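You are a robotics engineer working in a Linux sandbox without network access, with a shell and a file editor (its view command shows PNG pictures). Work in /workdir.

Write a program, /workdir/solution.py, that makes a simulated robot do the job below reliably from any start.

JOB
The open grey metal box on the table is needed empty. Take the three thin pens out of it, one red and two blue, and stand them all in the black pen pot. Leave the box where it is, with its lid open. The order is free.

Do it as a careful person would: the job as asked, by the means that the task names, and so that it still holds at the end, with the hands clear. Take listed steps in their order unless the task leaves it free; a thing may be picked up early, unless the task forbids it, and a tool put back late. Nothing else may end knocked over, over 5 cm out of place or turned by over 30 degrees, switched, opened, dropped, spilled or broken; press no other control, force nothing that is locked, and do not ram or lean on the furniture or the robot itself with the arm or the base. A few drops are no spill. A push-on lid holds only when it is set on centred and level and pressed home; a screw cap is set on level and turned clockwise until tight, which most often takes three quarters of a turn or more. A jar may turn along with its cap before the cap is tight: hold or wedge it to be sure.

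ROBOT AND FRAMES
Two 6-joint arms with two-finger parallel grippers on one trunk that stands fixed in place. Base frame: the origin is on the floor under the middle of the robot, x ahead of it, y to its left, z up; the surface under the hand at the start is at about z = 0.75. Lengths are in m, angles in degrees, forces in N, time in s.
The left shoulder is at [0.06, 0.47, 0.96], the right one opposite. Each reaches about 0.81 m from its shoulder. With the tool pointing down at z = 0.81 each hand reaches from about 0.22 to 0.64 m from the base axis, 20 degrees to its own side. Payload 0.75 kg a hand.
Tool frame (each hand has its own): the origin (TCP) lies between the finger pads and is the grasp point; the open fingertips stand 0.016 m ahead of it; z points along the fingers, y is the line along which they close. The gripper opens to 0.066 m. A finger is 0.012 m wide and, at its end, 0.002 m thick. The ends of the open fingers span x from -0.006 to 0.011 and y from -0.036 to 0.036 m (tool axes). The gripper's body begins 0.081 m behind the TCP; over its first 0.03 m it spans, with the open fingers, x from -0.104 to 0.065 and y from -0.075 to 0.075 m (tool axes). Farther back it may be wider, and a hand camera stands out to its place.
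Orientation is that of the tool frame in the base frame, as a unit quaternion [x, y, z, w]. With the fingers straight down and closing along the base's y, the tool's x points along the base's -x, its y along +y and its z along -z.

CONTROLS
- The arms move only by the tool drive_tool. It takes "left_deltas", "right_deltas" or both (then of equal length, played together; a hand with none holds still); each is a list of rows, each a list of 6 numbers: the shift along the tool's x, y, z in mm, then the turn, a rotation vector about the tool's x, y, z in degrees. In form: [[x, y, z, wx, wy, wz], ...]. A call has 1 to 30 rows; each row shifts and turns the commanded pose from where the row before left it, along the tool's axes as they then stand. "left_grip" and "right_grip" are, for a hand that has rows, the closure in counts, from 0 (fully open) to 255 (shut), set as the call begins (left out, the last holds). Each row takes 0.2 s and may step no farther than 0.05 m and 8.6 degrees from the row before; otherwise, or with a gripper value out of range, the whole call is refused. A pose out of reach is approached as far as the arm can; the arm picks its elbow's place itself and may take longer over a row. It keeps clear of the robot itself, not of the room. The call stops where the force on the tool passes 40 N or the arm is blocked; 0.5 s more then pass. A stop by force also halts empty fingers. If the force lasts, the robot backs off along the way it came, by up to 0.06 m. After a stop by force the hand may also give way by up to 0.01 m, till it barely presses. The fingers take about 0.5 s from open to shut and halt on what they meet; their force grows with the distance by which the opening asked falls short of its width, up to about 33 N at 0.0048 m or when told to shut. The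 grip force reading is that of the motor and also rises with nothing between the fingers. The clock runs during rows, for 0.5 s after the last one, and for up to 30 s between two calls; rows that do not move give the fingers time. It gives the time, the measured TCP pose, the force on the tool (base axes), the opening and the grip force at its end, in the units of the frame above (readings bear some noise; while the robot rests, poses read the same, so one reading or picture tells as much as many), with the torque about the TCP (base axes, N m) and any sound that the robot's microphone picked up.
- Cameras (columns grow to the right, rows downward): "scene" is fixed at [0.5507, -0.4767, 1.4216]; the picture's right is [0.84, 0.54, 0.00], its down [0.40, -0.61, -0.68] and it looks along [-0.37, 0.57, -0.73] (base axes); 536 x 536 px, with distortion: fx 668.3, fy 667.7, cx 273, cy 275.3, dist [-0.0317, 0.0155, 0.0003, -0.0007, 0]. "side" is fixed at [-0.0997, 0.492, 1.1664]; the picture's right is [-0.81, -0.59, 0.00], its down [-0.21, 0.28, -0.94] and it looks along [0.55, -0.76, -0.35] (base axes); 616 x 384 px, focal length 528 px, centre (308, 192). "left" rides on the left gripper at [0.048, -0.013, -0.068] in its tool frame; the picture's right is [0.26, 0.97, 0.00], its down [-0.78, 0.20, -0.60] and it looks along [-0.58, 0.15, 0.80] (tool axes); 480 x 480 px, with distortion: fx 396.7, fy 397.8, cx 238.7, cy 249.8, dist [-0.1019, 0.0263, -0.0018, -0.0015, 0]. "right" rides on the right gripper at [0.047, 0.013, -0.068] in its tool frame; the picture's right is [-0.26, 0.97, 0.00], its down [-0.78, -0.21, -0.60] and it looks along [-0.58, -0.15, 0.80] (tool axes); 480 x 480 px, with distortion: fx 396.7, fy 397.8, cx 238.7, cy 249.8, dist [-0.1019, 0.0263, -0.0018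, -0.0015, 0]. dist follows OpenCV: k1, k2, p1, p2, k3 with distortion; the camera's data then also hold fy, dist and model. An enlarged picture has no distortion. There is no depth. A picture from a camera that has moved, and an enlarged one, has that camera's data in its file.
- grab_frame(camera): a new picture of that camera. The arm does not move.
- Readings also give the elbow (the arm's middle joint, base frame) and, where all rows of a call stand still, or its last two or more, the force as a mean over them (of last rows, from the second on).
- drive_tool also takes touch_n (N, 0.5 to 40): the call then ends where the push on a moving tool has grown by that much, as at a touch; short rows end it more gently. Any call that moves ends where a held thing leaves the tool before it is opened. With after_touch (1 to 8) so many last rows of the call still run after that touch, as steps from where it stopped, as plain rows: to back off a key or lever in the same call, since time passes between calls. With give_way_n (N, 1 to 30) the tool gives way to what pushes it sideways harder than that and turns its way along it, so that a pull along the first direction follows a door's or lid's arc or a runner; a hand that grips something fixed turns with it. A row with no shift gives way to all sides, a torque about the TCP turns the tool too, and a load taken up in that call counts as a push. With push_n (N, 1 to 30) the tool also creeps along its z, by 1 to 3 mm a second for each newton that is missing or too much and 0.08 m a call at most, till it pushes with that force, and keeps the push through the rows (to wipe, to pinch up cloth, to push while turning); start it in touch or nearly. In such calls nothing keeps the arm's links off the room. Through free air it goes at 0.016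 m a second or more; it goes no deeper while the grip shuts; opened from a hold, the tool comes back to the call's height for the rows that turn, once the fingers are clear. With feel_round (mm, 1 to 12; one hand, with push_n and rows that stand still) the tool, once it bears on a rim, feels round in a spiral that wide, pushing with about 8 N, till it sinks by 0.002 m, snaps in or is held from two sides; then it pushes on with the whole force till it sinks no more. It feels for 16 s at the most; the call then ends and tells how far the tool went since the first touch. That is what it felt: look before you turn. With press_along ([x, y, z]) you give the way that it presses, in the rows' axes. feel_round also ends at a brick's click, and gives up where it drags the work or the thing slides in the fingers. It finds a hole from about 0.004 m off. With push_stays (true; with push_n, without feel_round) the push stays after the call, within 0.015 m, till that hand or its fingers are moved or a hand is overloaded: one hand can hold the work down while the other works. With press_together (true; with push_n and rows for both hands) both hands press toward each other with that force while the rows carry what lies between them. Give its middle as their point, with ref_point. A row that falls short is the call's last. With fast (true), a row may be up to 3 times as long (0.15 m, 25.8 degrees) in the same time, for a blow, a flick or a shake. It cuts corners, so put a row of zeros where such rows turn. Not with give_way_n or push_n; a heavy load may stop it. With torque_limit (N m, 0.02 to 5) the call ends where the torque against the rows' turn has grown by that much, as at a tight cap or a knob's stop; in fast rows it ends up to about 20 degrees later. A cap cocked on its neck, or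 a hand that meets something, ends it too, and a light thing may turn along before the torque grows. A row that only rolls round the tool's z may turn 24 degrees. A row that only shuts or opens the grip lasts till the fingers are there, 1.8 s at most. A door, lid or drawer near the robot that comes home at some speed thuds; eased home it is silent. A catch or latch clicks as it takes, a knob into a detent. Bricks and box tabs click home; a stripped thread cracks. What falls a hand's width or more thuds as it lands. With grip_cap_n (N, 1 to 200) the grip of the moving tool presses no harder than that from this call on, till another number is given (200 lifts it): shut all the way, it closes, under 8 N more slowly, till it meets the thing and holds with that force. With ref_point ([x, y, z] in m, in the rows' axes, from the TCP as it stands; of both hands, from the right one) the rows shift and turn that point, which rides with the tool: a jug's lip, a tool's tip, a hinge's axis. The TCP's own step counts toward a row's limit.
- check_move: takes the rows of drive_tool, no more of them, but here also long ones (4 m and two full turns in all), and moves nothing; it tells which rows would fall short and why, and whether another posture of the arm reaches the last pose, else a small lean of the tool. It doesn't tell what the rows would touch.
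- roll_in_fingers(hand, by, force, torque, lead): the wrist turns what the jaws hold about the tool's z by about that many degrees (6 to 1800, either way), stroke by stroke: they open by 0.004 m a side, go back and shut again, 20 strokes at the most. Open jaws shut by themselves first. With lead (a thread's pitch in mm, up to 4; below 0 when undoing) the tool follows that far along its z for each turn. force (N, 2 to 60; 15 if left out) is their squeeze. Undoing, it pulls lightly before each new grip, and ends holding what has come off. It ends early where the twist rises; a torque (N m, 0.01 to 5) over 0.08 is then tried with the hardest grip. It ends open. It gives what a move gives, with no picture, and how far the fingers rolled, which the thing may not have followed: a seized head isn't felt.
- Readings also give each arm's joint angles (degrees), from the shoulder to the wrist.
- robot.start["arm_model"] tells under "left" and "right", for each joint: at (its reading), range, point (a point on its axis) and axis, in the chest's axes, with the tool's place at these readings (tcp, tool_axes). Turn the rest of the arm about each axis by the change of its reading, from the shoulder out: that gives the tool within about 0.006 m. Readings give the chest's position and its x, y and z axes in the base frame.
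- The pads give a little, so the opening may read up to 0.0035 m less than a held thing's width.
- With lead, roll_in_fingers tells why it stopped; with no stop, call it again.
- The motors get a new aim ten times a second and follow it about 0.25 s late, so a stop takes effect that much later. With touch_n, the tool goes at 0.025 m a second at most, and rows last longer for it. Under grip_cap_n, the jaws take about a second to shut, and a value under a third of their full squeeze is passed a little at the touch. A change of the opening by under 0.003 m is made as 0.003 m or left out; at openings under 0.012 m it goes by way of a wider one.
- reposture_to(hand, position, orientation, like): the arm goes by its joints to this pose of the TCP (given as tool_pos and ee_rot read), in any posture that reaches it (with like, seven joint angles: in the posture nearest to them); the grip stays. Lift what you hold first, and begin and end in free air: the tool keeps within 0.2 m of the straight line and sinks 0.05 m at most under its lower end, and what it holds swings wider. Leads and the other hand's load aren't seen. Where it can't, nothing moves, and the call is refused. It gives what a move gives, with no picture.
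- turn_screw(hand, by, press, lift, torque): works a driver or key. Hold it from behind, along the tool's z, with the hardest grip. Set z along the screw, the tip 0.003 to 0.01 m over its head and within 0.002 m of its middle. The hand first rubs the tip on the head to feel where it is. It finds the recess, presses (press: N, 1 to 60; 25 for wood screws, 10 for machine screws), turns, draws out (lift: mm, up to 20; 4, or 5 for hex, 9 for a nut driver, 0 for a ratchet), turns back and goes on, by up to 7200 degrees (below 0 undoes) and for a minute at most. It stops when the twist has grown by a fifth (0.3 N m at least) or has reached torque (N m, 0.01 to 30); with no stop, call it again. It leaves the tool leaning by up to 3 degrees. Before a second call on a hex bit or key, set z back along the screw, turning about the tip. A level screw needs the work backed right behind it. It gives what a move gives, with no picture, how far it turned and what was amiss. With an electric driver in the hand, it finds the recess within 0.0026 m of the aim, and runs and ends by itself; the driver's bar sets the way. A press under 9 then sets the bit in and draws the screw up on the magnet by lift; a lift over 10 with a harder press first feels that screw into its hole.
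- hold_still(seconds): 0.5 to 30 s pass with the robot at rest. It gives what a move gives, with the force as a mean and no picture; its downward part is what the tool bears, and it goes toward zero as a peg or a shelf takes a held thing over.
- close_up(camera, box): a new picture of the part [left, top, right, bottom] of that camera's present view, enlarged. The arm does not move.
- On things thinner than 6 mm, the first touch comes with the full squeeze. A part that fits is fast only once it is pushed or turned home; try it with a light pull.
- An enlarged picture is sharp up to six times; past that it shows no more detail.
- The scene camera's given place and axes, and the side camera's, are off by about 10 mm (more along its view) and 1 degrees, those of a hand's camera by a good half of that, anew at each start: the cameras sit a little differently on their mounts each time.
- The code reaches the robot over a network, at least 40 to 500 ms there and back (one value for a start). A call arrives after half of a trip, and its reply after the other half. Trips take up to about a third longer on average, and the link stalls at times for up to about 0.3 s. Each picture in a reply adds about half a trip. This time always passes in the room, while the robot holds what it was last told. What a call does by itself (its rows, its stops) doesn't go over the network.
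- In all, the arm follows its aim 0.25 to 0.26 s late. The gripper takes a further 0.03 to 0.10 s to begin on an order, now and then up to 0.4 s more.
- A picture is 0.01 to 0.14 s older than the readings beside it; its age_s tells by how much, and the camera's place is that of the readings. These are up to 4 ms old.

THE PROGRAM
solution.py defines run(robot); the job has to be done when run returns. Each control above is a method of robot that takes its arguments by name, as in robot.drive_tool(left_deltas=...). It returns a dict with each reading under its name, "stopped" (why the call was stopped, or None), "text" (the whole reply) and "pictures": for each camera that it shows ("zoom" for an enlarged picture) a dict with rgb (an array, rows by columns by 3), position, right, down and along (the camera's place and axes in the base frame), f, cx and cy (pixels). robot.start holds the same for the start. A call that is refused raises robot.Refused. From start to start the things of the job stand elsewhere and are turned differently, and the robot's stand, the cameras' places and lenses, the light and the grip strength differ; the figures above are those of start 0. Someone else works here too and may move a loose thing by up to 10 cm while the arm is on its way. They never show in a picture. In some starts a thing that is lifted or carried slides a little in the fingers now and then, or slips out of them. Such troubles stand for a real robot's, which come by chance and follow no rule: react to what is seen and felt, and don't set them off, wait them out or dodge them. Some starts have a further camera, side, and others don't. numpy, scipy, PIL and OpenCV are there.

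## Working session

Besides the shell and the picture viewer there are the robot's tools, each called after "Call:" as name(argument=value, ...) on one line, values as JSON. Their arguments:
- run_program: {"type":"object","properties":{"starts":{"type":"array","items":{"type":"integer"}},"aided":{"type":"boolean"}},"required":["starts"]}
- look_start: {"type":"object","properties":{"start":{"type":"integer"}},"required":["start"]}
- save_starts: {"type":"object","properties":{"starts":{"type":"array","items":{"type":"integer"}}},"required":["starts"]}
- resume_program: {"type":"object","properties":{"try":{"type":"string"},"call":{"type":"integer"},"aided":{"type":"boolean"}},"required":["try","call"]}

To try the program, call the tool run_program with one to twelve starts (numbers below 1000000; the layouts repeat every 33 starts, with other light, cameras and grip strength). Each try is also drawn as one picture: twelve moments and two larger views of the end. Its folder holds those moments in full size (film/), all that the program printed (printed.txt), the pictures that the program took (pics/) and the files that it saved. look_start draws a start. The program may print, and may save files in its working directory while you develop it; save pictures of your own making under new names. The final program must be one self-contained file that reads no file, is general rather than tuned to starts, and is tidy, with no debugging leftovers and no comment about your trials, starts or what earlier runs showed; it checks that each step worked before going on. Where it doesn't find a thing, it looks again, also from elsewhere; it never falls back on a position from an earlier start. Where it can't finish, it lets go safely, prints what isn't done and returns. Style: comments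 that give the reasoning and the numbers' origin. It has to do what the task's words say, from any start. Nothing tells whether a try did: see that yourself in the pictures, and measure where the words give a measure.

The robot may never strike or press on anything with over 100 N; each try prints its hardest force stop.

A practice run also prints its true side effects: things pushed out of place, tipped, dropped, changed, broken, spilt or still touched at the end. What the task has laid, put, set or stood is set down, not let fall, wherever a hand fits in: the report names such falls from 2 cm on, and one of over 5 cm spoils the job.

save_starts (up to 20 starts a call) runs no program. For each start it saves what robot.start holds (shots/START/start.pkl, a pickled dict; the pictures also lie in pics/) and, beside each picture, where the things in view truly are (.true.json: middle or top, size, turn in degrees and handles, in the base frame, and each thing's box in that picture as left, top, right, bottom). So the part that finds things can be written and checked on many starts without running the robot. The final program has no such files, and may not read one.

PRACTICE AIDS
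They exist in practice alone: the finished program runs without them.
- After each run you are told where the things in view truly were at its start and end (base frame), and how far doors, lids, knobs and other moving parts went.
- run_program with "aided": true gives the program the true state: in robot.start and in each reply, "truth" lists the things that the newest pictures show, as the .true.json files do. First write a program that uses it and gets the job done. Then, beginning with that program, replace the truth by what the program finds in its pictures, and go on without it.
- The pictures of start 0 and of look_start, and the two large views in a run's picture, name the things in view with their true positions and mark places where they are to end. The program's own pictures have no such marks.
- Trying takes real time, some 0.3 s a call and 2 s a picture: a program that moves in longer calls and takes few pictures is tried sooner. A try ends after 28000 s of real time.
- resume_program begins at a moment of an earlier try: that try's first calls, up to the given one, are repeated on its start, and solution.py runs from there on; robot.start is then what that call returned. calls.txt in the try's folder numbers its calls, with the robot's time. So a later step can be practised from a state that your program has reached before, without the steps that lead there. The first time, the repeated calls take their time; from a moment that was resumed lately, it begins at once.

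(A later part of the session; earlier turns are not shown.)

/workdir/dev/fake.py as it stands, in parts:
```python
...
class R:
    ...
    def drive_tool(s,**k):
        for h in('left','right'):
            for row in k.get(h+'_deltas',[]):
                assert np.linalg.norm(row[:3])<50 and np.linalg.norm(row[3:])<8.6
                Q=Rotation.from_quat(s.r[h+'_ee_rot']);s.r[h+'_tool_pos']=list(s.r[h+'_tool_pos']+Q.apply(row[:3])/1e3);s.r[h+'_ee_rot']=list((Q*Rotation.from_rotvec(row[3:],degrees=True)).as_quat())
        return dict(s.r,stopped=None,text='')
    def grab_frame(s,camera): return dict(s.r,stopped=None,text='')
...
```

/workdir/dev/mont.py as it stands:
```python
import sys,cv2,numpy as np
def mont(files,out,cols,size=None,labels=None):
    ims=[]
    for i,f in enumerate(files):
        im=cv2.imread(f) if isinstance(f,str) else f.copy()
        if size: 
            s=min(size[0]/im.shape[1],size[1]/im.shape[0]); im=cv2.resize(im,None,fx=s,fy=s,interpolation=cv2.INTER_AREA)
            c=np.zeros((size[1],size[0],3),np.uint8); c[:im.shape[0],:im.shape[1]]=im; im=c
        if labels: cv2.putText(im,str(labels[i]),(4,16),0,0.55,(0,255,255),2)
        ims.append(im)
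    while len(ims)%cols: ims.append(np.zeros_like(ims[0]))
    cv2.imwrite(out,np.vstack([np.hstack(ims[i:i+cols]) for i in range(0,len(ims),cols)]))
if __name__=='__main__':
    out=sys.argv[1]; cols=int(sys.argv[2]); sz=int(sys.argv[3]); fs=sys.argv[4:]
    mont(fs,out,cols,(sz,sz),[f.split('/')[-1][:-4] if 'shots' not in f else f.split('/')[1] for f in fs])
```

View /workdir/pics/m.png

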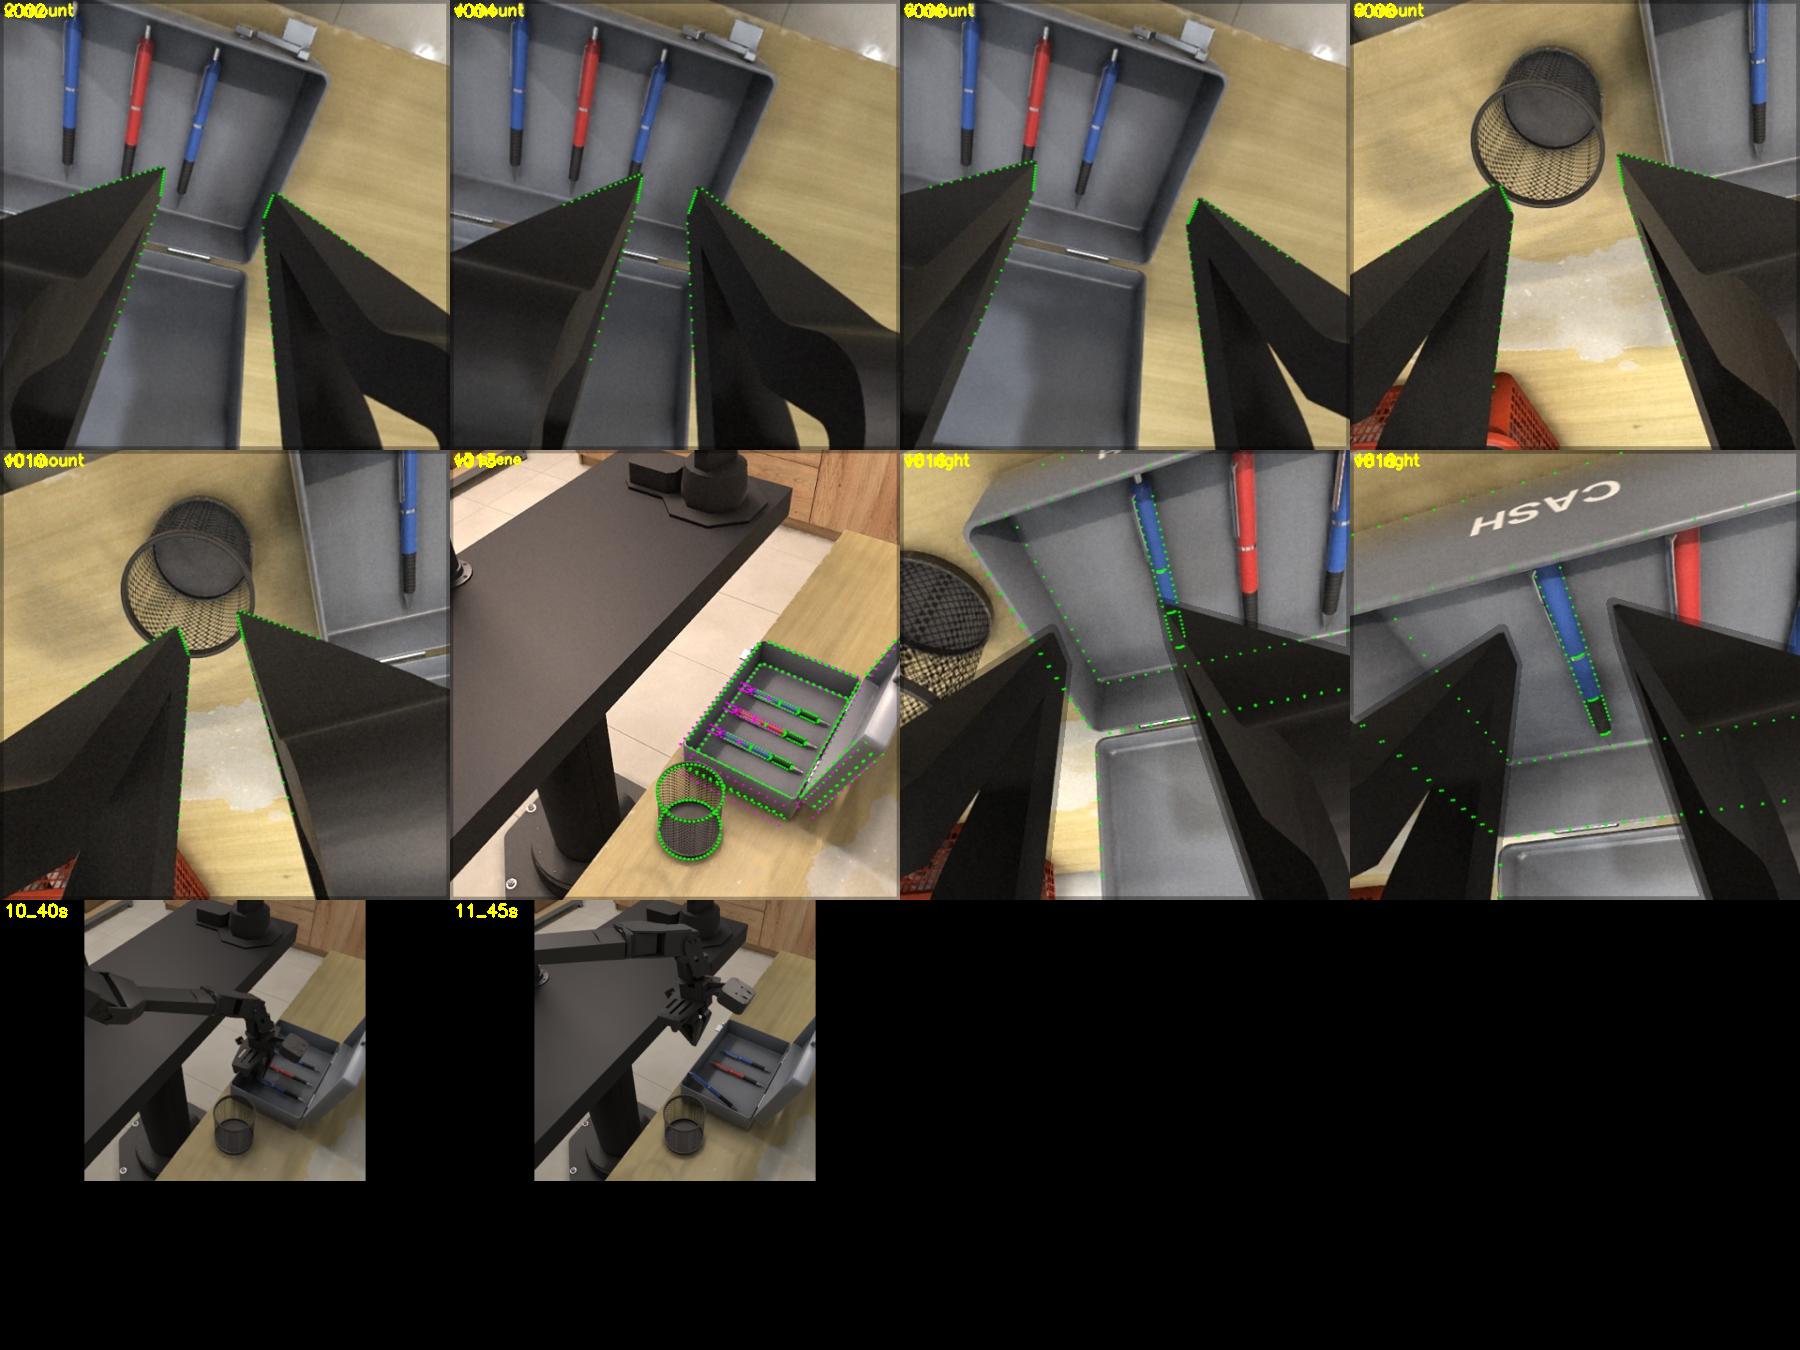

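```bash
cd /workdir && cat runs/008_start0/calls.txt | cut -c1-200 | tail -5; python - <<'E'
import pickle,numpy as np
log=pickle.load(open('runs/008_start0/log.pkl','rb'))
for i in (21,22,23): print(log[i][2]['text'][:900]);print()
print(np.round(log[23][1]['right_deltas'],1)[:8]); print(log[18][2].keys())
E
cat > solution.py <<'E'
import numpy as np
from scipy.spatial.transform import Rotation
def run(robot):
    for k in range(2):
        r=robot.grab_frame(camera='right');r=robot.close_up(camera='scene',box=[250,230,450,430]) if k==0 else r
        p=np.array(r['right_tool_pos']);R=Rotation.from_quat(r['right_ee_rot']).as_matrix()
        print(p,r['right_finger_gap'],r['right_finger_force'],[(t['centre'],t['yaw'],t['tilt'],t['foot_top_z']) for t in r['truth'] if t['name']=='pen'])
        robot.hold_still(seconds=5)
    r=robot.close_up(camera='side',box=[200,100,500,384])
E
```

```text
19 36.7 s drive_tool
20 38.0 s drive_tool
21 39.6 s drive_tool
22 41.9 s drive_tool
23 44.5 s drive_tool
clock: 39.6
left_tool_pos: [0.2962, 0.4144, 1.0649]
left_ee_rot: [0.003, 1.0, -0.008, 0.001]
left_force: [11.6, -3.9, 4.5]
left_mean force: [11.34, -3.8, 3.94]
left_torque: [0.05, -0.28, 0.06]
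left_finger_gap: 0.045
left_finger_force: 0.0
left_joint angles: [12.5, -22.2, 0.0, 111.4, 0.9, 90.5, 12.1]
left_elbow: [0.003, 0.4831, 1.26]
right_tool_pos: [0.3521, 0.0037, 0.7718]
right_ee_rot: [-0.012, 0.996, 0.002, 0.09]
right_force: [-8.3, -13.9, 8.3]
right_mean force: [-9.14, -14.38, 8.96]
right_torque: [-0.26, 0.29, -0.09]
right_finger_gap: 0.0108
right_finger_force: 32.6
right_joint angles: [61.5, 50.7, 0.0, 66.1, -10.4, 58.3, 65.2]
right_elbow: [0.189, -0.233, 1.104]
right joints allow a turn about the tool's z of: [110.0, -240.0]
chest position: [-0.0003, 0.0, 0.9599]
chest axes: [[1.0, 0.0, 0.0001], [0.0, 1.0, 0.0], [-0.0001, 0.0, 1.0]]

clock: 41.9
left_tool_pos: [0.2962, 0.4144, 1.0649]
left_ee_rot: [0.003, 1.0, -0.008, 0.001]
left_force: [10.4, -3.3, 4.5]
left_torque: [-0.03, -0.26, 0.07]
left_finger_gap: 0.045
left_finger_force: 0.0
left_joint angles: [12.5, -22.2, 0.0, 111.4, 0.9, 90.5, 12.1]
left_elbow: [0.003, 0.4831, 1.26]
right_tool_pos: [0.3494, -0.0011, 0.8384]
right_ee_rot: [-0.013, 0.997, -0.01, 0.079]
right_force: [0.2, 0.1, -8.3]
right_torque: [0.26, -0.23, 0.05]
right_finger_gap: 0.0108
right_finger_force: 33.4
right_joint angles: [61.4, 44.9, 0.0, 63.6, -9.0, 68.4, 62.9]
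right_elbow: [0.182, -0.2469, 1.1309]
right joints allow a turn about the tool's z of: [110.0, -230.0]
chest position: [-0.0002, 0.0, 0.9599]
chest axes: [[1.0, 0.0, 0.0], [0.0, 1.0, 0.0], [0.0, 0.0, 1.0]]

clock: 44.5
left_tool_pos: [0.2962, 0.4144, 1.065]
left_ee_rot: [0.003, 1.0, -0.008, 0.001]
left_force: [2.0, -0.6, 2.2]
left_torque: [0.01, 0.11, -0.01]
left_finger_gap: 0.045
left_finger_force: 0.1
left_joint angles: [12.5, -22.2, 0.0, 111.4, 0.9, 90.5, 12.1]
left_elbow: [0.003, 0.4831, 1.26]
right_tool_pos: [0.3359, -0.0544, 0.9391]
right_ee_rot: [-0.014, 0.997, -0.011, 0.079]
right_force: [2.6, 3.8, 2.0]
right_torque: [-0.24, 0.23, -0.03]
right_finger_gap: 0.0
right_finger_force: 25.8
right_joint angles: [59.8, 27.6, 0.0, 74.3, -8.7, 74.6, 60.2]
right_elbow: [0.1572, -0.304, 1.1981]
right joints allow a turn about the tool's z of: [110.0, -230.0]
chest position: [-0.0002, 0.0, 0.9599]
chest axes: [[1.0, 0.0, 0.0], [0.0, 1.0, 0.0], [0.0, 0.0, 1.0]]
stopped in row 5 (right hand): the held thing left the tool; the commanded pose is now the measured one

[[  1.  -14.3 -18.2   0.8   0.4  -0.1]
 [ -0.9 -11.7 -21.6   0.   -0.   -0. ]
 [ -0.  -12.5 -20.9   0.   -0.   -0. ]
 [  0.8 -13.3 -20.1  -0.   -0.   -0. ]
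 [  1.7 -14.  -19.3  -0.    0.   -0. ]
 [  2.5 -14.7 -18.4  -0.    0.   -0. ]
 [ -8.4 -24.7   8.8   1.3   3.8   3.3]
 [ -8.  -23.4   7.6   1.    4.    3.4]]
dict_keys(['stopped', 'text', 'taken', 'truth', 'pictures'])
```

Call:
resume_program(try="008_start0", call=22, aided=true)

```text
start 0: the program crashed; ended at 42 s after 2 calls; force stops 0; side effects: blue pen is still touched; picture: runs/009_start0/film.png
truly, at the start (base frame, m): pen middle [0.4, 0.0, 0.759], turned 0.0 degrees; pen pot top [0.377, -0.154, 0.754], turned -100.0 degrees; pen middle [0.4, 0.05, 0.759], turned 0.0 degrees; pen middle [0.4, 0.1, 0.759], turned 0.0 degrees; cash box hook middle [0.309, 0.139, 0.782], turned to 70.0 degrees (shut 0.0, open 70.0); pen pot middle [0.377, -0.154, 0.799], turned -100.0 degrees; cash box lid middle [0.53, 0.05, 0.883], turned to 105.0 degrees (shut 0.0, open 105.0); cash box middle [0.402, 0.05, 0.776], turned -90.0 degrees; left drawer of the table middle [0.498, 0.26, 0.655], slid to 0.0 (shut 0.0, open 0.31); right drawer of the table middle [0.498, -0.34, 0.655], slid to 0.0 (shut 0.0, open 0.31)
truly, at the end (base frame, m): pen middle [0.398, -0.005, 0.825], turned -1.0 degrees; pen pot top [0.377, -0.154, 0.754], turned -100.0 degrees; pen middle [0.4, 0.05, 0.759], turned 0.0 degrees; pen middle [0.4, 0.1, 0.759], turned 0.0 degrees; cash box middle [0.402, 0.05, 0.776], turned -90.0 degrees; cash box hook middle [0.309, 0.139, 0.782], turned to 70.0 degrees (shut 0.0, open 70.0); pen pot middle [0.377, -0.154, 0.799], turned -100.0 degrees; cash box lid middle [0.53, 0.05, 0.883], turned to 105.0 degrees (shut 0.0, open 105.0); left drawer of the table middle [0.498, 0.26, 0.655], slid to 0.0 (shut 0.0, open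 0.31); right drawer of the table middle [0.498, -0.34, 0.655], slid to 0.0 (shut 0.0, open 0.31)
truly, parts that move: cash box hook turns from 0 (shut) to 70 (open) degrees: 70 at the start, 70 to 70 on the way, 70 at the end; cash box lid turns from 0 (shut) to 105 (open) degrees: 105 at the start, 105 to 105 on the way, 105 at the end; left drawer of the table slides from 0 (shut) to 310 (open) mm: 0 at the start, 0 to 0 on the way, 0 at the end; right drawer of the table slides from 0 (shut) to 310 (open) mm: 0 at the start, 0 to 0 on the way, 0 at the end
Traceback (most recent call last):
  File "solution.py", line 6, in run
    p=np.array(r['right_tool_pos']);R=Rotation.from_quat(r['right_ee_rot']).as_matrix()
               ~^^^^^^^^^^^^^^^^^^
KeyError: 'right_tool_pos'
```

```bash
cd /workdir && cat > solution.py <<'E'
import numpy as np
def run(robot):
    def show(r):
        t=robot.grab_frame(camera='right')['truth']
        print(r['clock'],r['right_tool_pos'],r['right_finger_gap'],r['right_finger_force'],r['stopped'],[(t['centre'],t['yaw'],t['tilt'],t['foot_top_z']) for t in t if t['name']=='pen' and t['centre'][1]<0.02])
    show(robot.start)
    robot.close_up(camera='scene',box=[250,230,450,430])
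    show(robot.hold_still(seconds=5))
    for k in range(6): show(robot.drive_tool(right_deltas=[[0,-13,-20,0,0,0]]))
E
```

```text
(no output)
```

Call:
resume_program(try="008_start0", call=22, aided=true)

```text
start 0: the program ran to its end; ended at 56 s after 16 calls; force stops 0; side effects: none; picture: runs/010_start0/film.png
truly, at the start (base frame, m): pen middle [0.4, 0.0, 0.759], turned 0.0 degrees; pen pot top [0.377, -0.154, 0.754], turned -100.0 degrees; pen middle [0.4, 0.05, 0.759], turned 0.0 degrees; pen middle [0.4, 0.1, 0.759], turned 0.0 degrees; cash box hook middle [0.309, 0.139, 0.782], turned to 70.0 degrees (shut 0.0, open 70.0); pen pot middle [0.377, -0.154, 0.799], turned -100.0 degrees; cash box lid middle [0.53, 0.05, 0.883], turned to 105.0 degrees (shut 0.0, open 105.0); cash box middle [0.402, 0.05, 0.776], turned -90.0 degrees; left drawer of the table middle [0.498, 0.26, 0.655], slid to 0.0 (shut 0.0, open 0.31); right drawer of the table middle [0.498, -0.34, 0.655], slid to 0.0 (shut 0.0, open 0.31)
truly, at the end (base frame, m): pen middle [0.381, -0.03, 0.78], turned 1.0 degrees; pen pot top [0.377, -0.154, 0.754], turned -100.0 degrees; pen middle [0.4, 0.05, 0.759], turned 0.0 degrees; pen middle [0.4, 0.1, 0.759], turned 0.0 degrees; pen pot middle [0.377, -0.154, 0.799], turned -100.0 degrees; cash box middle [0.402, 0.05, 0.776], turned -90.0 degrees; cash box lid middle [0.53, 0.05, 0.883], turned to 105.0 degrees (shut 0.0, open 105.0); cash box hook middle [0.309, 0.139, 0.782], turned to 70.0 degrees (shut 0.0, open 70.0); right drawer of the table middle [0.498, -0.34, 0.655], slid to 0.0 (shut 0.0, open 0.31)
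truly, parts that move: cash box hook turns from 0 (shut) to 70 (open) degrees: 70 at the start, 70 to 70 on the way, 70 at the end; cash box lid turns from 0 (shut) to 105 (open) degrees: 105 at the start, 105 to 105 on the way, 105 at the end; left drawer of the table slides from 0 (shut) to 310 (open) mm: 0 at the start, 0 to 0 on the way, 0 at the end; right drawer of the table slides from 0 (shut) to 310 (open) mm: 0 at the start, 0 to 0 on the way, 0 at the end
41.9 [0.3493, -0.001, 0.8386] 0.0108 32.0 None [([0.398, -0.005, 0.825], -1.0, 2, [0.818, 0.831])]
48.1 [0.3492, -0.001, 0.8386] 0.0108 33.1 None [([0.398, -0.005, 0.825], -1.0, 3, [0.818, 0.832])]
49.2 [0.3472, -0.0094, 0.8629] 0.0108 32.9 None [([0.396, -0.013, 0.849], -1.0, 2, [0.843, 0.855])]
51.1 [0.3435, -0.0236, 0.8818] 0.0 25.5 stopped in row 1 (right hand): the held thing left the tool; the commanded pose is now the measured one [([0.381, -0.03, 0.78], 1.0, 123, [0.746, 0.813])]
52.3 [0.3402, -0.034, 0.8863] 0.0 25.9 None [([0.381, -0.03, 0.78], 1.0, 123, [0.746, 0.813])]
53.4 [0.3368, -0.0465, 0.9062] 0.0 26.1 None [([0.381, -0.03, 0.78], 1.0, 123, [0.746, 0.813])]
54.5 [0.3346, -0.0589, 0.928] 0.0 25.9 None [([0.381, -0.03, 0.78], 1.0, 123, [0.746, 0.813])]
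55.7 [0.3329, -0.0714, 0.9479] 0.0 25.7 None [([0.381, -0.03, 0.78], 1.0, 123, [0.746, 0.813])]
```

```bash
cd /workdir && ls runs/010_start0/pics/*.png && python dev/mont.py pics/m.png 4 450 $(ls runs/010_start0/pics/*.png | tail -9 | head -8)
```

```text
runs/010_start0/pics/030_right.png
runs/010_start0/pics/031_zoom.png
runs/010_start0/pics/034_right.png
runs/010_start0/pics/036_right.png
runs/010_start0/pics/038_right.png
runs/010_start0/pics/040_right.png
runs/010_start0/pics/043_right.png
runs/010_start0/pics/045_right.png
runs/010_start0/pics/047_right.png
```

View /workdir/pics/m.png

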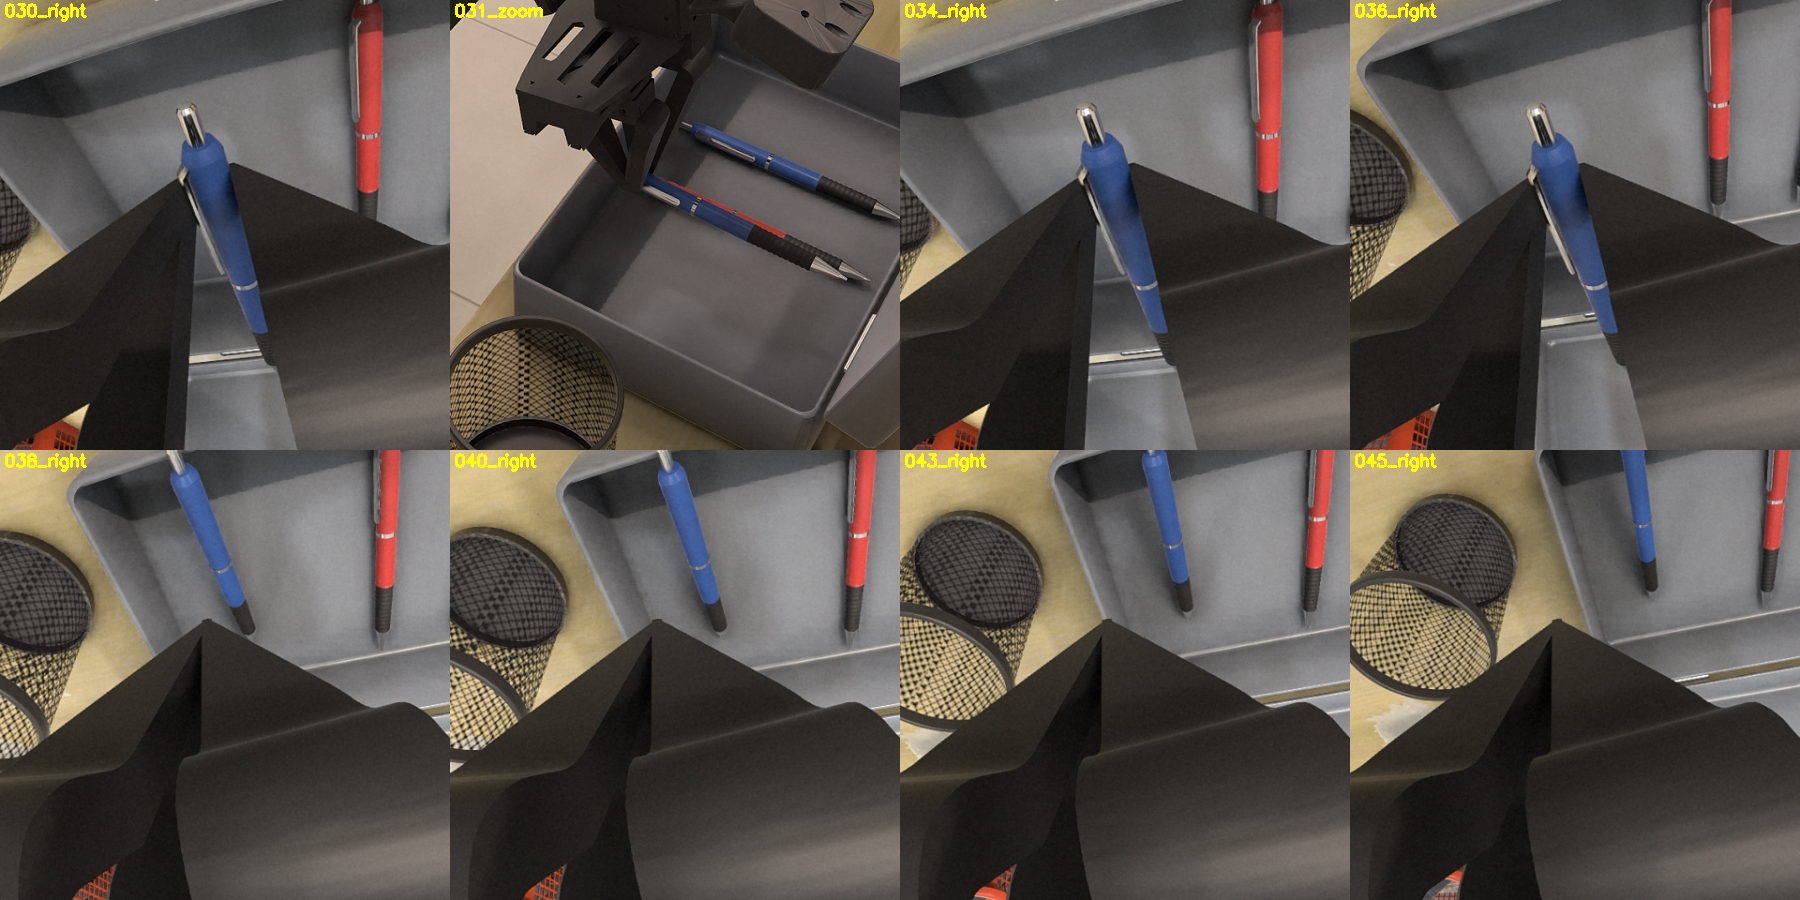

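```bash
cd /workdir && cat dev/build.sh && wc -l dev/src/* && cat dev/src/a_head.py dev/src/b_vision.py
```

```text
#!/bin/sh
cd /workdir
if [ "$1" = final ]; then cat dev/src/[a-e]_*.py > solution.py; else cat dev/src/[a-e]_*.py dev/src/z_dev.py > solution.py; fi
python -m py_compile solution.py && wc -l solution.py
  105 dev/src/a_head.py
  324 dev/src/b_vision.py
  136 dev/src/c_arm.py
  247 dev/src/d_plan.py
  339 dev/src/e_job.py
   71 dev/src/z_dev.py
 1222 total
"""Move the three pens from the open box into the pen pot.

Lengths are in metres and angles in radians. A pose is six numbers: x, y, z, roll,
pitch, yaw. Sizes of things were measured in calibrated pictures of them; where they
stand is always found anew.
"""
import itertools
from collections import namedtuple

import cv2
import numpy as np
from scipy.ndimage import map_coordinates
from scipy.spatial.transform import Rotation

DEG = np.pi / 180
X, Y, Z = np.eye(3)
TABLE = 0.75

# The box: its origin is on the table under its middle, its x points at the hinge.
BOX_HALF = np.array([0.085, 0.125])
BOX_RIM, BOX_FLOOR, BOX_WALL = 0.053, 0.004, 0.003
HINGE = np.array([0.085, 0.0, BOX_RIM])
LID_UP = np.array([np.sin(15 * DEG), 0.0, np.cos(15 * DEG)])  # it stands open by 105 deg
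LID_BACK = np.cross(Y, LID_UP)
LID_LENGTH, LID_DEPTH, LID_HANDLE = 0.171, 0.025, 0.012

# The pot: its origin is on the table under its middle.
POT_RADIUS, POT_WALL, POT_RIM, POT_FLOOR = 0.040, 0.003, 0.098, 0.004

# A pen: its origin is its middle, its x points at the tip. Marks are places along x.
PEN_RADIUS, PEN_HALF = 0.005, 0.071
BARREL_START, RING, BARREL_END, GRIP_END = -0.061, -0.012, 0.0199, 0.052
PENS = {'red': 1, 'blue': 2}


def unit(v):
    return v / np.linalg.norm(v, axis=-1, keepdims=True)


def turn(axis, angle):
    """Rotation matrices about an axis, for one angle or an array of them."""
    angle = np.asarray(angle, float)[..., None, None]
    cross = np.cross(np.eye(3), axis)
    return np.eye(3) + np.sin(angle) * cross + (1 - np.cos(angle)) * (cross @ cross)


def axes_of(pose):
    return turn(Z, pose[..., 5]) @ turn(Y, pose[..., 4]) @ turn(X, pose[..., 3])


def frame(position, axes):
    """Homogeneous transforms from positions and rotation matrices."""
    result = np.zeros(np.broadcast_shapes(np.shape(position)[:-1], np.shape(axes)[:-2]) + (4, 4))
    result[..., :3, :3], result[..., :3, 3], result[..., 3, 3] = axes, position, 1
    return result


def frame_of(pose):
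    return frame(pose[..., :3], axes_of(pose))


def shifted(frames, shift):
    return frame(frames[..., :3, 3] + shift, frames[..., :3, :3])


def backed_off(tools, distance):
    return shifted(tools, -distance * tools[..., :3, 2])


def carried(frames, points):
    return points @ frames[..., :3, :3].swapaxes(-1, -2) + frames[..., None, :3, 3]


def to_world(pose, points):
    return pose[:3] + points @ axes_of(pose).T


def to_local(pose, points):
    return (points - pose[:3]) @ axes_of(pose)


def block_distance(*spans):
    """Signed distance from a block, given (coordinate, low, high) for each of its axes."""
    excess = [np.maximum(low - value, value - high) for value, low, high in spans]
    return np.sqrt(sum(np.maximum(each, 0) ** 2 for each in excess)) + np.minimum(np.max(excess, 0), 0)


def box_distance(points):
    """Signed distance from the box's walls and lid, for points in the box's frame."""
    x, y, z = np.moveaxis(points, -1, 0)
    outside = np.maximum(abs(x) - BOX_HALF[0], abs(y) - BOX_HALF[1])
    walls = block_distance((outside, -BOX_WALL, 0), (z, -1, BOX_RIM))
    lid = block_distance((points @ LID_BACK - HINGE @ LID_BACK, 0, LID_DEPTH), (y, -BOX_HALF[1], BOX_HALF[1]),
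                         (points @ LID_UP - HINGE @ LID_UP, 0, LID_LENGTH + LID_HANDLE))
    return np.minimum(walls, lid)


def pot_distance(points):
    x, y, z = np.moveaxis(points, -1, 0)
    return block_distance((np.hypot(x, y), POT_RADIUS - POT_WALL, POT_RADIUS), (z, -1, POT_RIM))


def pen_distance(points):
    x, y, z = np.moveaxis(points, -1, 0)
    return np.sqrt(np.maximum(abs(x) - PEN_HALF, 0) ** 2 + y * y + z * z) - PEN_RADIUS


# ---------------------------------------------------------------------------- seeing

class Belief:
    """Joint Gaussian estimate of the poses of things and of the errors of cameras."""

    def __init__(self):
        self.slots, self.mean, self.cov = {}, np.zeros(0), np.zeros((0, 0))

    def __contains__(self, name):
        return name in self.slots

    def __getitem__(self, name):
        return self.mean[self.slots[name]]

    def start(self, name, mean, sigma):
        """Set a pose anew, independent of all others."""
        if name not in self:
            self.slots[name] = len(self.mean) + np.arange(6)
            self.mean, self.cov = np.pad(self.mean, (0, 6)), np.pad(self.cov, (0, 6))
        self.fade(name, 0.0, sigma)
        self.mean[self.slots[name]] = mean

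    def fade(self, name, keep, sigma):
        """Keep only a share of what is known of an error whose whole spread is sigma."""
        slot = self.slots[name]
        self.mean[slot] *= keep
        self.cov[slot] *= keep
        self.cov[:, slot] *= keep
        self.cov[slot, slot] += (1 - keep ** 2) * np.square(sigma)

    def pair(self, camera, thing):
        index = np.r_[self.slots[camera], self.slots[thing]]
        return index, self.mean[index], self.cov[np.ix_(index, index)]

    def absorb(self, camera, thing, match):
        """Take over a fit of one camera and one thing; all else follows by correlation."""
        index, mean, cov = self.pair(camera, thing)
        gain = np.linalg.solve(cov, self.cov[index]).T
        self.mean = self.mean + gain @ (match.mean - mean)
        self.cov = self.cov + gain @ (match.cov - cov) @ gain.T


# Each kind of edge: the channel it shows in, whether it is a line rather than a step down,
# and the response that counts as a clear one (a few times that of grain and wood).
EDGES = {
    'dark step': ('dark', False, 0.05),
    'dark line': ('dark', True, 0.03),
    'light line': ('light', True, 0.012),
    'grey step': ('grey', False, 0.04),
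    'red step': ('red', False, 0.04),
    'blue step': ('blue', False, 0.04),
    'red gap': ('not red', True, 0.03),
    'blue gap': ('not blue', True, 0.03),
}


class View:
    """An undistorted picture. Its camera's error turns about the pivot."""

    def __init__(self, picture, camera, eye, axes, pivot):
        self.camera, self.eye, self.axes, self.pivot = camera, eye, axes, pivot
        self.lens = np.array([[picture['f'], 0, picture['cx']],
                              [0, picture.get('fy', picture['f']), picture['cy']], [0, 0, 1]])
        rgb = np.asarray(picture['rgb'], np.float32)
        self.rgb = cv2.undistort(rgb, self.lens, np.array(picture.get('dist', np.zeros(5)), float))
        self.open = np.pad(np.ones(np.array(rgb.shape[:2]) - 8, np.uint8), 4)
        self.cache = {}
        red, green, blue = self.rgb.transpose(2, 0, 1)
        # Ratios do not change with light and shade; the added counts quieten dark grain.
        self.channels = {
            'dark': -np.log(self.rgb.mean(2) + 10),
            'light': np.log(blue + 10),  # the wood is dark in blue, the box's rim is not
            'grey': np.log((blue + 10) / (red + 10)),
            'red': (red - green) / (red + green + 20),
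            'blue': (blue - red) / (blue + red + 20),
        }
        for colour in PENS:
            self.channels['not ' + colour] = -self.channels[colour]

    def true_pose(self, error):
        rotation = axes_of(error)
        return self.pivot + error[..., :3] + rotation @ (self.eye - self.pivot), rotation @ self.axes

    def pixels(self, state, points):
        """Project a thing's points. A state is the camera's error, then the thing's pose."""
        eye, axes = self.true_pose(state[..., :6])
        lens = axes @ self.lens.T
        seen = points @ (axes_of(state[..., 6:]).swapaxes(-1, -2) @ lens) \
            + (state[..., 6:9] - eye)[..., None, :] @ lens
        return seen[..., :2] / np.maximum(seen[..., 2:], 1e-3)

    def cover(self, pixels):
        """Leave out the part of the picture within (and 5 px round) these pixels."""
        hull = cv2.convexHull(np.clip(pixels, -3000, 3000).astype(np.int32))
        cv2.fillConvexPoly(self.open, hull, 0)
        cv2.polylines(self.open, [hull], True, 0, 11)

    def slopes(self, kind, blur):
        """Derivatives of an edge's channel, scaled so that 1 is a clear edge."""
        if (kind, blur) not in self.cache:
            channel, is_line, clear = EDGES[kind]
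            dy, dx = np.gradient(cv2.GaussianBlur(self.channels[channel], (0, 0), blur) / clear)
            (dxy, dxx), dyy = np.gradient(dx), np.gradient(dy, axis=0)
            self.cache[kind, blur] = np.array([dxx, dxy, dyy]) * blur ** 2 if is_line else np.array([dx, dy]) * blur
        return self.cache[kind, blur]

    def nearby(self, kind, blur, reach):
        """The clearest edge within reach of each second pixel, for 16 headings."""
        if (kind, blur, 0) not in self.cache:
            layers = (support(response(self.slopes(kind, blur), np.cos(angle), np.sin(angle))) * self.open
                      for angle in np.arange(16, dtype=np.float32) * np.float32(np.pi / 8))
            self.cache[kind, blur, 0] = [cv2.dilate(layer, np.ones((2, 2)))[::2, ::2].copy() for layer in layers]
        size = 2 * round(reach / 2) + 1
        return np.array([cv2.dilate(layer, np.ones((size, size))) for layer in self.cache[kind, blur, 0]])


def lookup(image, pixels, order=0):
    return map_coordinates(image, [pixels[..., 1], pixels[..., 0]], order=order)


def response(slopes, nx, ny):
    """How strongly an edge with this normal shows, less what shows across it."""
    if len(slopes) == 2:
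        dx, dy = slopes
        return -(nx * dx + ny * dy) - abs(nx * dy - ny * dx)
    dxx, dxy, dyy = slopes
    bend = nx * nx * dxx + 2 * nx * ny * dxy + ny * ny * dyy
    return -bend - abs(dxx + dyy - bend)


def support(strength):
    return np.tanh(np.maximum(strength, 0))


class Outline:
    """Sample points on a thing's edges, in its own frame, as they show from an eye."""

    def __init__(self, eye):
        self.eye, self.kinds = eye, np.zeros(0, str)
        self.points, self.along = np.zeros((0, 3)), np.zeros((0, 3))

    def add(self, kind, points, along, outward):
        # Directions are stored so that the outside lies to their right in the picture.
        side = np.sign((np.cross(points - self.eye, along) * outward).sum(-1, keepdims=True) + 1e-12)
        self.points = np.r_[self.points, points]
        self.along = np.r_[self.along, side * along]
        self.kinds = np.r_[self.kinds, [kind] * len(points)]

    def line(self, kind, start, end, count, outward):
        self.add(kind, np.linspace(start, end, count), unit(end - start), outward)

    def without(self, hidden):
        self.points, self.along, self.kinds = self.points[~hidden], self.along[~hidden], self.kinds[~hidden]
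        return self


# The share tells how much of what should show was found; the score also grows with its amount.
Match = namedtuple('Match', 'score share mean cov')


class Matcher:
    """Lays a thing's outline on a view, starting from a Gaussian guess of the state.

    States are handled as draws: departures from the guess in units of its spread.
    """

    def __init__(self, view, shape, mean, cov):
        self.view, self.shape, self.mean, self.root = view, shape, mean, np.linalg.cholesky(cov)
        self.trace(np.zeros(12))
        # Work at the scale of a millimetre, the size of the finest details used.
        pixel = np.linalg.norm(self.outline.eye) / view.lens[0, 0]
        self.blur = float(np.clip(round(0.002 / pixel) / 2, 1, 3))

    def best(self, samples):
        """Score random states on widened edges, then draw the best ones onto the edges."""
        draws = [np.zeros(12)]
        if len(self.outline.points):
            draws += list(self.search(samples)[:20:4])
        return max(map(self.refine, draws), key=lambda match: match.score)

    def trace(self, draw):
        state = self.mean + self.root @ draw
        self.outline = self.shape(to_local(state[6:], self.view.true_pose(state[:6])[0]), state[6:])

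    def pixels(self, draws, ahead=0.0):
        return self.view.pixels(self.mean + draws @ self.root.T,
                                self.outline.points + ahead * self.outline.along)

    def place(self, draws):
        at = self.pixels(draws)
        step = self.pixels(draws, 1e-4) - at
        return at, unit(np.stack([-step[..., 1], step[..., 0]], -1) + 1e-12)

    def motion(self, draw):
        return (self.pixels(draw + 1e-3 * np.eye(12)) - self.pixels(draw)) / 1e-3

    def score(self, found, at, draws):
        # Neighbouring points are far from independent, so each counts for half only.
        return 0.5 * ((found - 0.3) * lookup(self.view.open, at)).sum(-1) - 0.5 * (draws ** 2).sum(-1)

    def search(self, samples):
        kinds, blur = self.outline.kinds, self.blur
        # Only those directions of the state are searched that shift the outline visibly.
        motion = self.motion(np.zeros(12)).reshape(12, -1)
        variance, directions = np.linalg.eigh(motion @ motion.T / len(kinds))
        spread = np.sqrt(np.maximum(variance, 1e-9))
        random, draws = np.random.default_rng(0), np.zeros((1, 12))
        for count, scatter, width in ((samples, np.inf, 4.0), (2000, 4, 2.4), (1000, 2, 1.2)):
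            size = np.minimum(1.4, scatter * blur / spread) * (spread > blur)
            draws = np.resize(draws[:40], (count, 12)) + (random.normal(size=(count, 12)) * size) @ directions.T
            at, normal = self.place(draws)
            heading = np.round(np.arctan2(normal[..., 1], normal[..., 0]) * 8 / np.pi) % 16
            found = np.zeros(heading.shape)
            for kind in set(kinds):
                chosen = kinds == kind
                found[:, chosen] = map_coordinates(
                    self.view.nearby(kind, blur, width * blur),
                    [heading[:, chosen], at[:, chosen, 1] / 2, at[:, chosen, 0] / 2], order=0)
            draws = draws[np.argsort(-self.score(found, at, draws))]
        return draws

    def measure(self, draw, reach):
        """For each point: its pixel and normal, how far off its edge lies, and how clear that is."""
        at, normal = self.place(draw)
        offsets = np.linspace(-reach, reach, 25)
        probes = at[:, None] + offsets[:, None] * normal[:, None]
        strength = np.zeros(probes.shape[:2])
        for kind in set(self.outline.kinds):
            chosen = self.outline.kinds == kind
            slopes = [lookup(layer, probes[chosen], 1) for layer in self.view.slopes(kind, self.blur)]
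            strength[chosen] = response(slopes, normal[chosen, :1], normal[chosen, 1:])
        peaks = (strength > np.roll(strength, 1, 1)) & (strength >= np.roll(strength, -1, 1))
        peaks[:, [0, -1]] = False
        merit = peaks * lookup(self.view.open, probes) * support(strength / 2) * np.exp(-(offsets / reach) ** 2)
        best = merit.argmax(1)
        return at, normal, offsets[best], support(strength[np.arange(len(at)), best]) * merit.any(1)

    def refine(self, draw):
        self.trace(draw)
        for reach in np.array([5, 4, 3, 2, 1.5]) * self.blur:
            _, normal, offset, found = self.measure(draw, reach)
            jacobian = (self.motion(draw) * normal).sum(-1).T
            step = np.zeros(12)
            for _ in range(4):  # Cauchy weights keep stray edges from pulling the fit
                weight = found ** 2 / (self.blur ** 2 + 3 * (offset - jacobian @ step) ** 2)
                information = jacobian.T @ (weight[:, None] * jacobian) + np.eye(12)
                step = np.linalg.solve(information, jacobian.T @ (weight * offset) - draw)
            draw = draw + step
        at, _, _, found = self.measure(draw, 1.2 * self.blur)
        return Match(self.score(found, at, draw), found.sum() / max(lookup(self.view.open, at).sum(), 1),
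                     self.mean + self.root @ draw, self.root @ np.linalg.solve(information, self.root.T))


def behind_box(points, eye):
    """Which points the box hides from the eye, both given in the box's frame."""
    steps = np.arange(0.008, 0.25, 0.003)
    rays = points[:, None] + unit(eye - points)[:, None] * steps[:, None]
    return ((box_distance(rays) < 0.0005) & (steps < np.linalg.norm(eye - points, axis=1)[:, None])).any(1)


def finger_edges(gap, side):
    """A finger's two tip corners and the directions in which its edges run back (tool axes)."""
    return (np.array([0.0096, side * (gap / 2 + 0.0002), 0.0170]), np.array([0.187, side * 0.478, -1]),
            np.array([-0.0005, side * (gap / 2 - 0.0001), 0.0161]), np.array([-0.369, side * 0.104, -1]))


def finger_outline(eye, gap):
    outline = Outline(eye)
    for side in (1, -1):
        front, front_edge, back, back_edge = finger_edges(gap, side)
        outline.line('dark step', front + 0.002 * front_edge, front + 0.03 * front_edge, 14, X + side * Y)
        outline.line('dark step', back + 0.002 * back_edge, back + 0.04 * back_edge, 14, -X - side * Y)
        outline.line('dark step', 0.85 * front + 0.15 * back, 0.15 * front + 0.85 * back, 10, Z)
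    return outline


def box_outline(eye):
    outline = Outline(eye)
    for out, run in ((X, Y), (-X, Y), (Y, X), (-Y, X)):
        far, half = abs(out[:2]) @ BOX_HALF, run * (run[:2] @ BOX_HALF - 0.014)  # corners are round
        count = round(np.linalg.norm(half) / 0.005)
        outside = eye @ out > far
        edges = [('light line', far - 0.0025, BOX_RIM), ('grey step', far - 0.0013, 0.005 if outside else BOX_RIM)]
        if not outside:
            edges.append(('light line', far - 0.008, 0.0078))  # the glint where floor meets wall
        for kind, offset, height in edges:
            middle = out * offset + Z * height
            outline.line(kind, middle - half, middle + half, count, out - Z * outside)
    for out in (Y, -Y):
        foot = HINGE + out * BOX_HALF[1]
        ends = 0.014 * LID_UP, (LID_LENGTH - 0.014) * LID_UP
        outline.line('light line', *(foot - 0.002 * out + end for end in ends), 10, out)
        foot = foot - 0.0015 * out + LID_BACK * (LID_DEPTH - 0.005) * (eye @ out > BOX_HALF[1])
        outline.line('grey step', *(foot + end for end in ends), 10, out)
    return outline.without(behind_box(outline.points, eye))


def pot_outline(eye):
    outline = Outline(eye)
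    out = turn(Z, np.arange(48) * 2 * np.pi / 48) @ X
    along = np.cross(Z, out)
    outline.add('dark line', out * (POT_RADIUS - 0.0008) + Z * (POT_RIM - 0.0043), along, out)
    # The foot is a solid band: its outline runs below on the near side and above on the far one.
    height = np.where(out @ eye < POT_RADIUS, 0.0096, 0.001)
    outline.add('dark step', out * POT_RADIUS + Z * height[:, None], along, out)
    return outline


def pen_outline(eye, colour):
    outline = Outline(eye)
    facing = unit(eye * [0, 1, 1])
    across = np.cross(X, facing)
    for out in (across, -across):
        edge = out * PEN_RADIUS * 0.97
        outline.line(colour + ' step', edge + X * (BARREL_START + 0.008), edge + X * (BARREL_END - 0.003), 16, out)
        outline.line('dark step', edge + X * (BARREL_END + 0.005), edge + X * (GRIP_END - 0.005), 7, out)
    # Only the marks across the pen tell how far along it lies, so they get many points.
    angle = np.linspace(-0.5, 0.5, 7)[:, None]
    arc = PEN_RADIUS * (facing * np.cos(angle) + across * np.sin(angle))
    for kind, place in ((colour + ' step', BARREL_END), (colour + ' gap', RING), ('dark step', GRIP_END)):
        outline.add(kind, arc + X * place, np.cross(X, unit(arc)), X)
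    return outline
```

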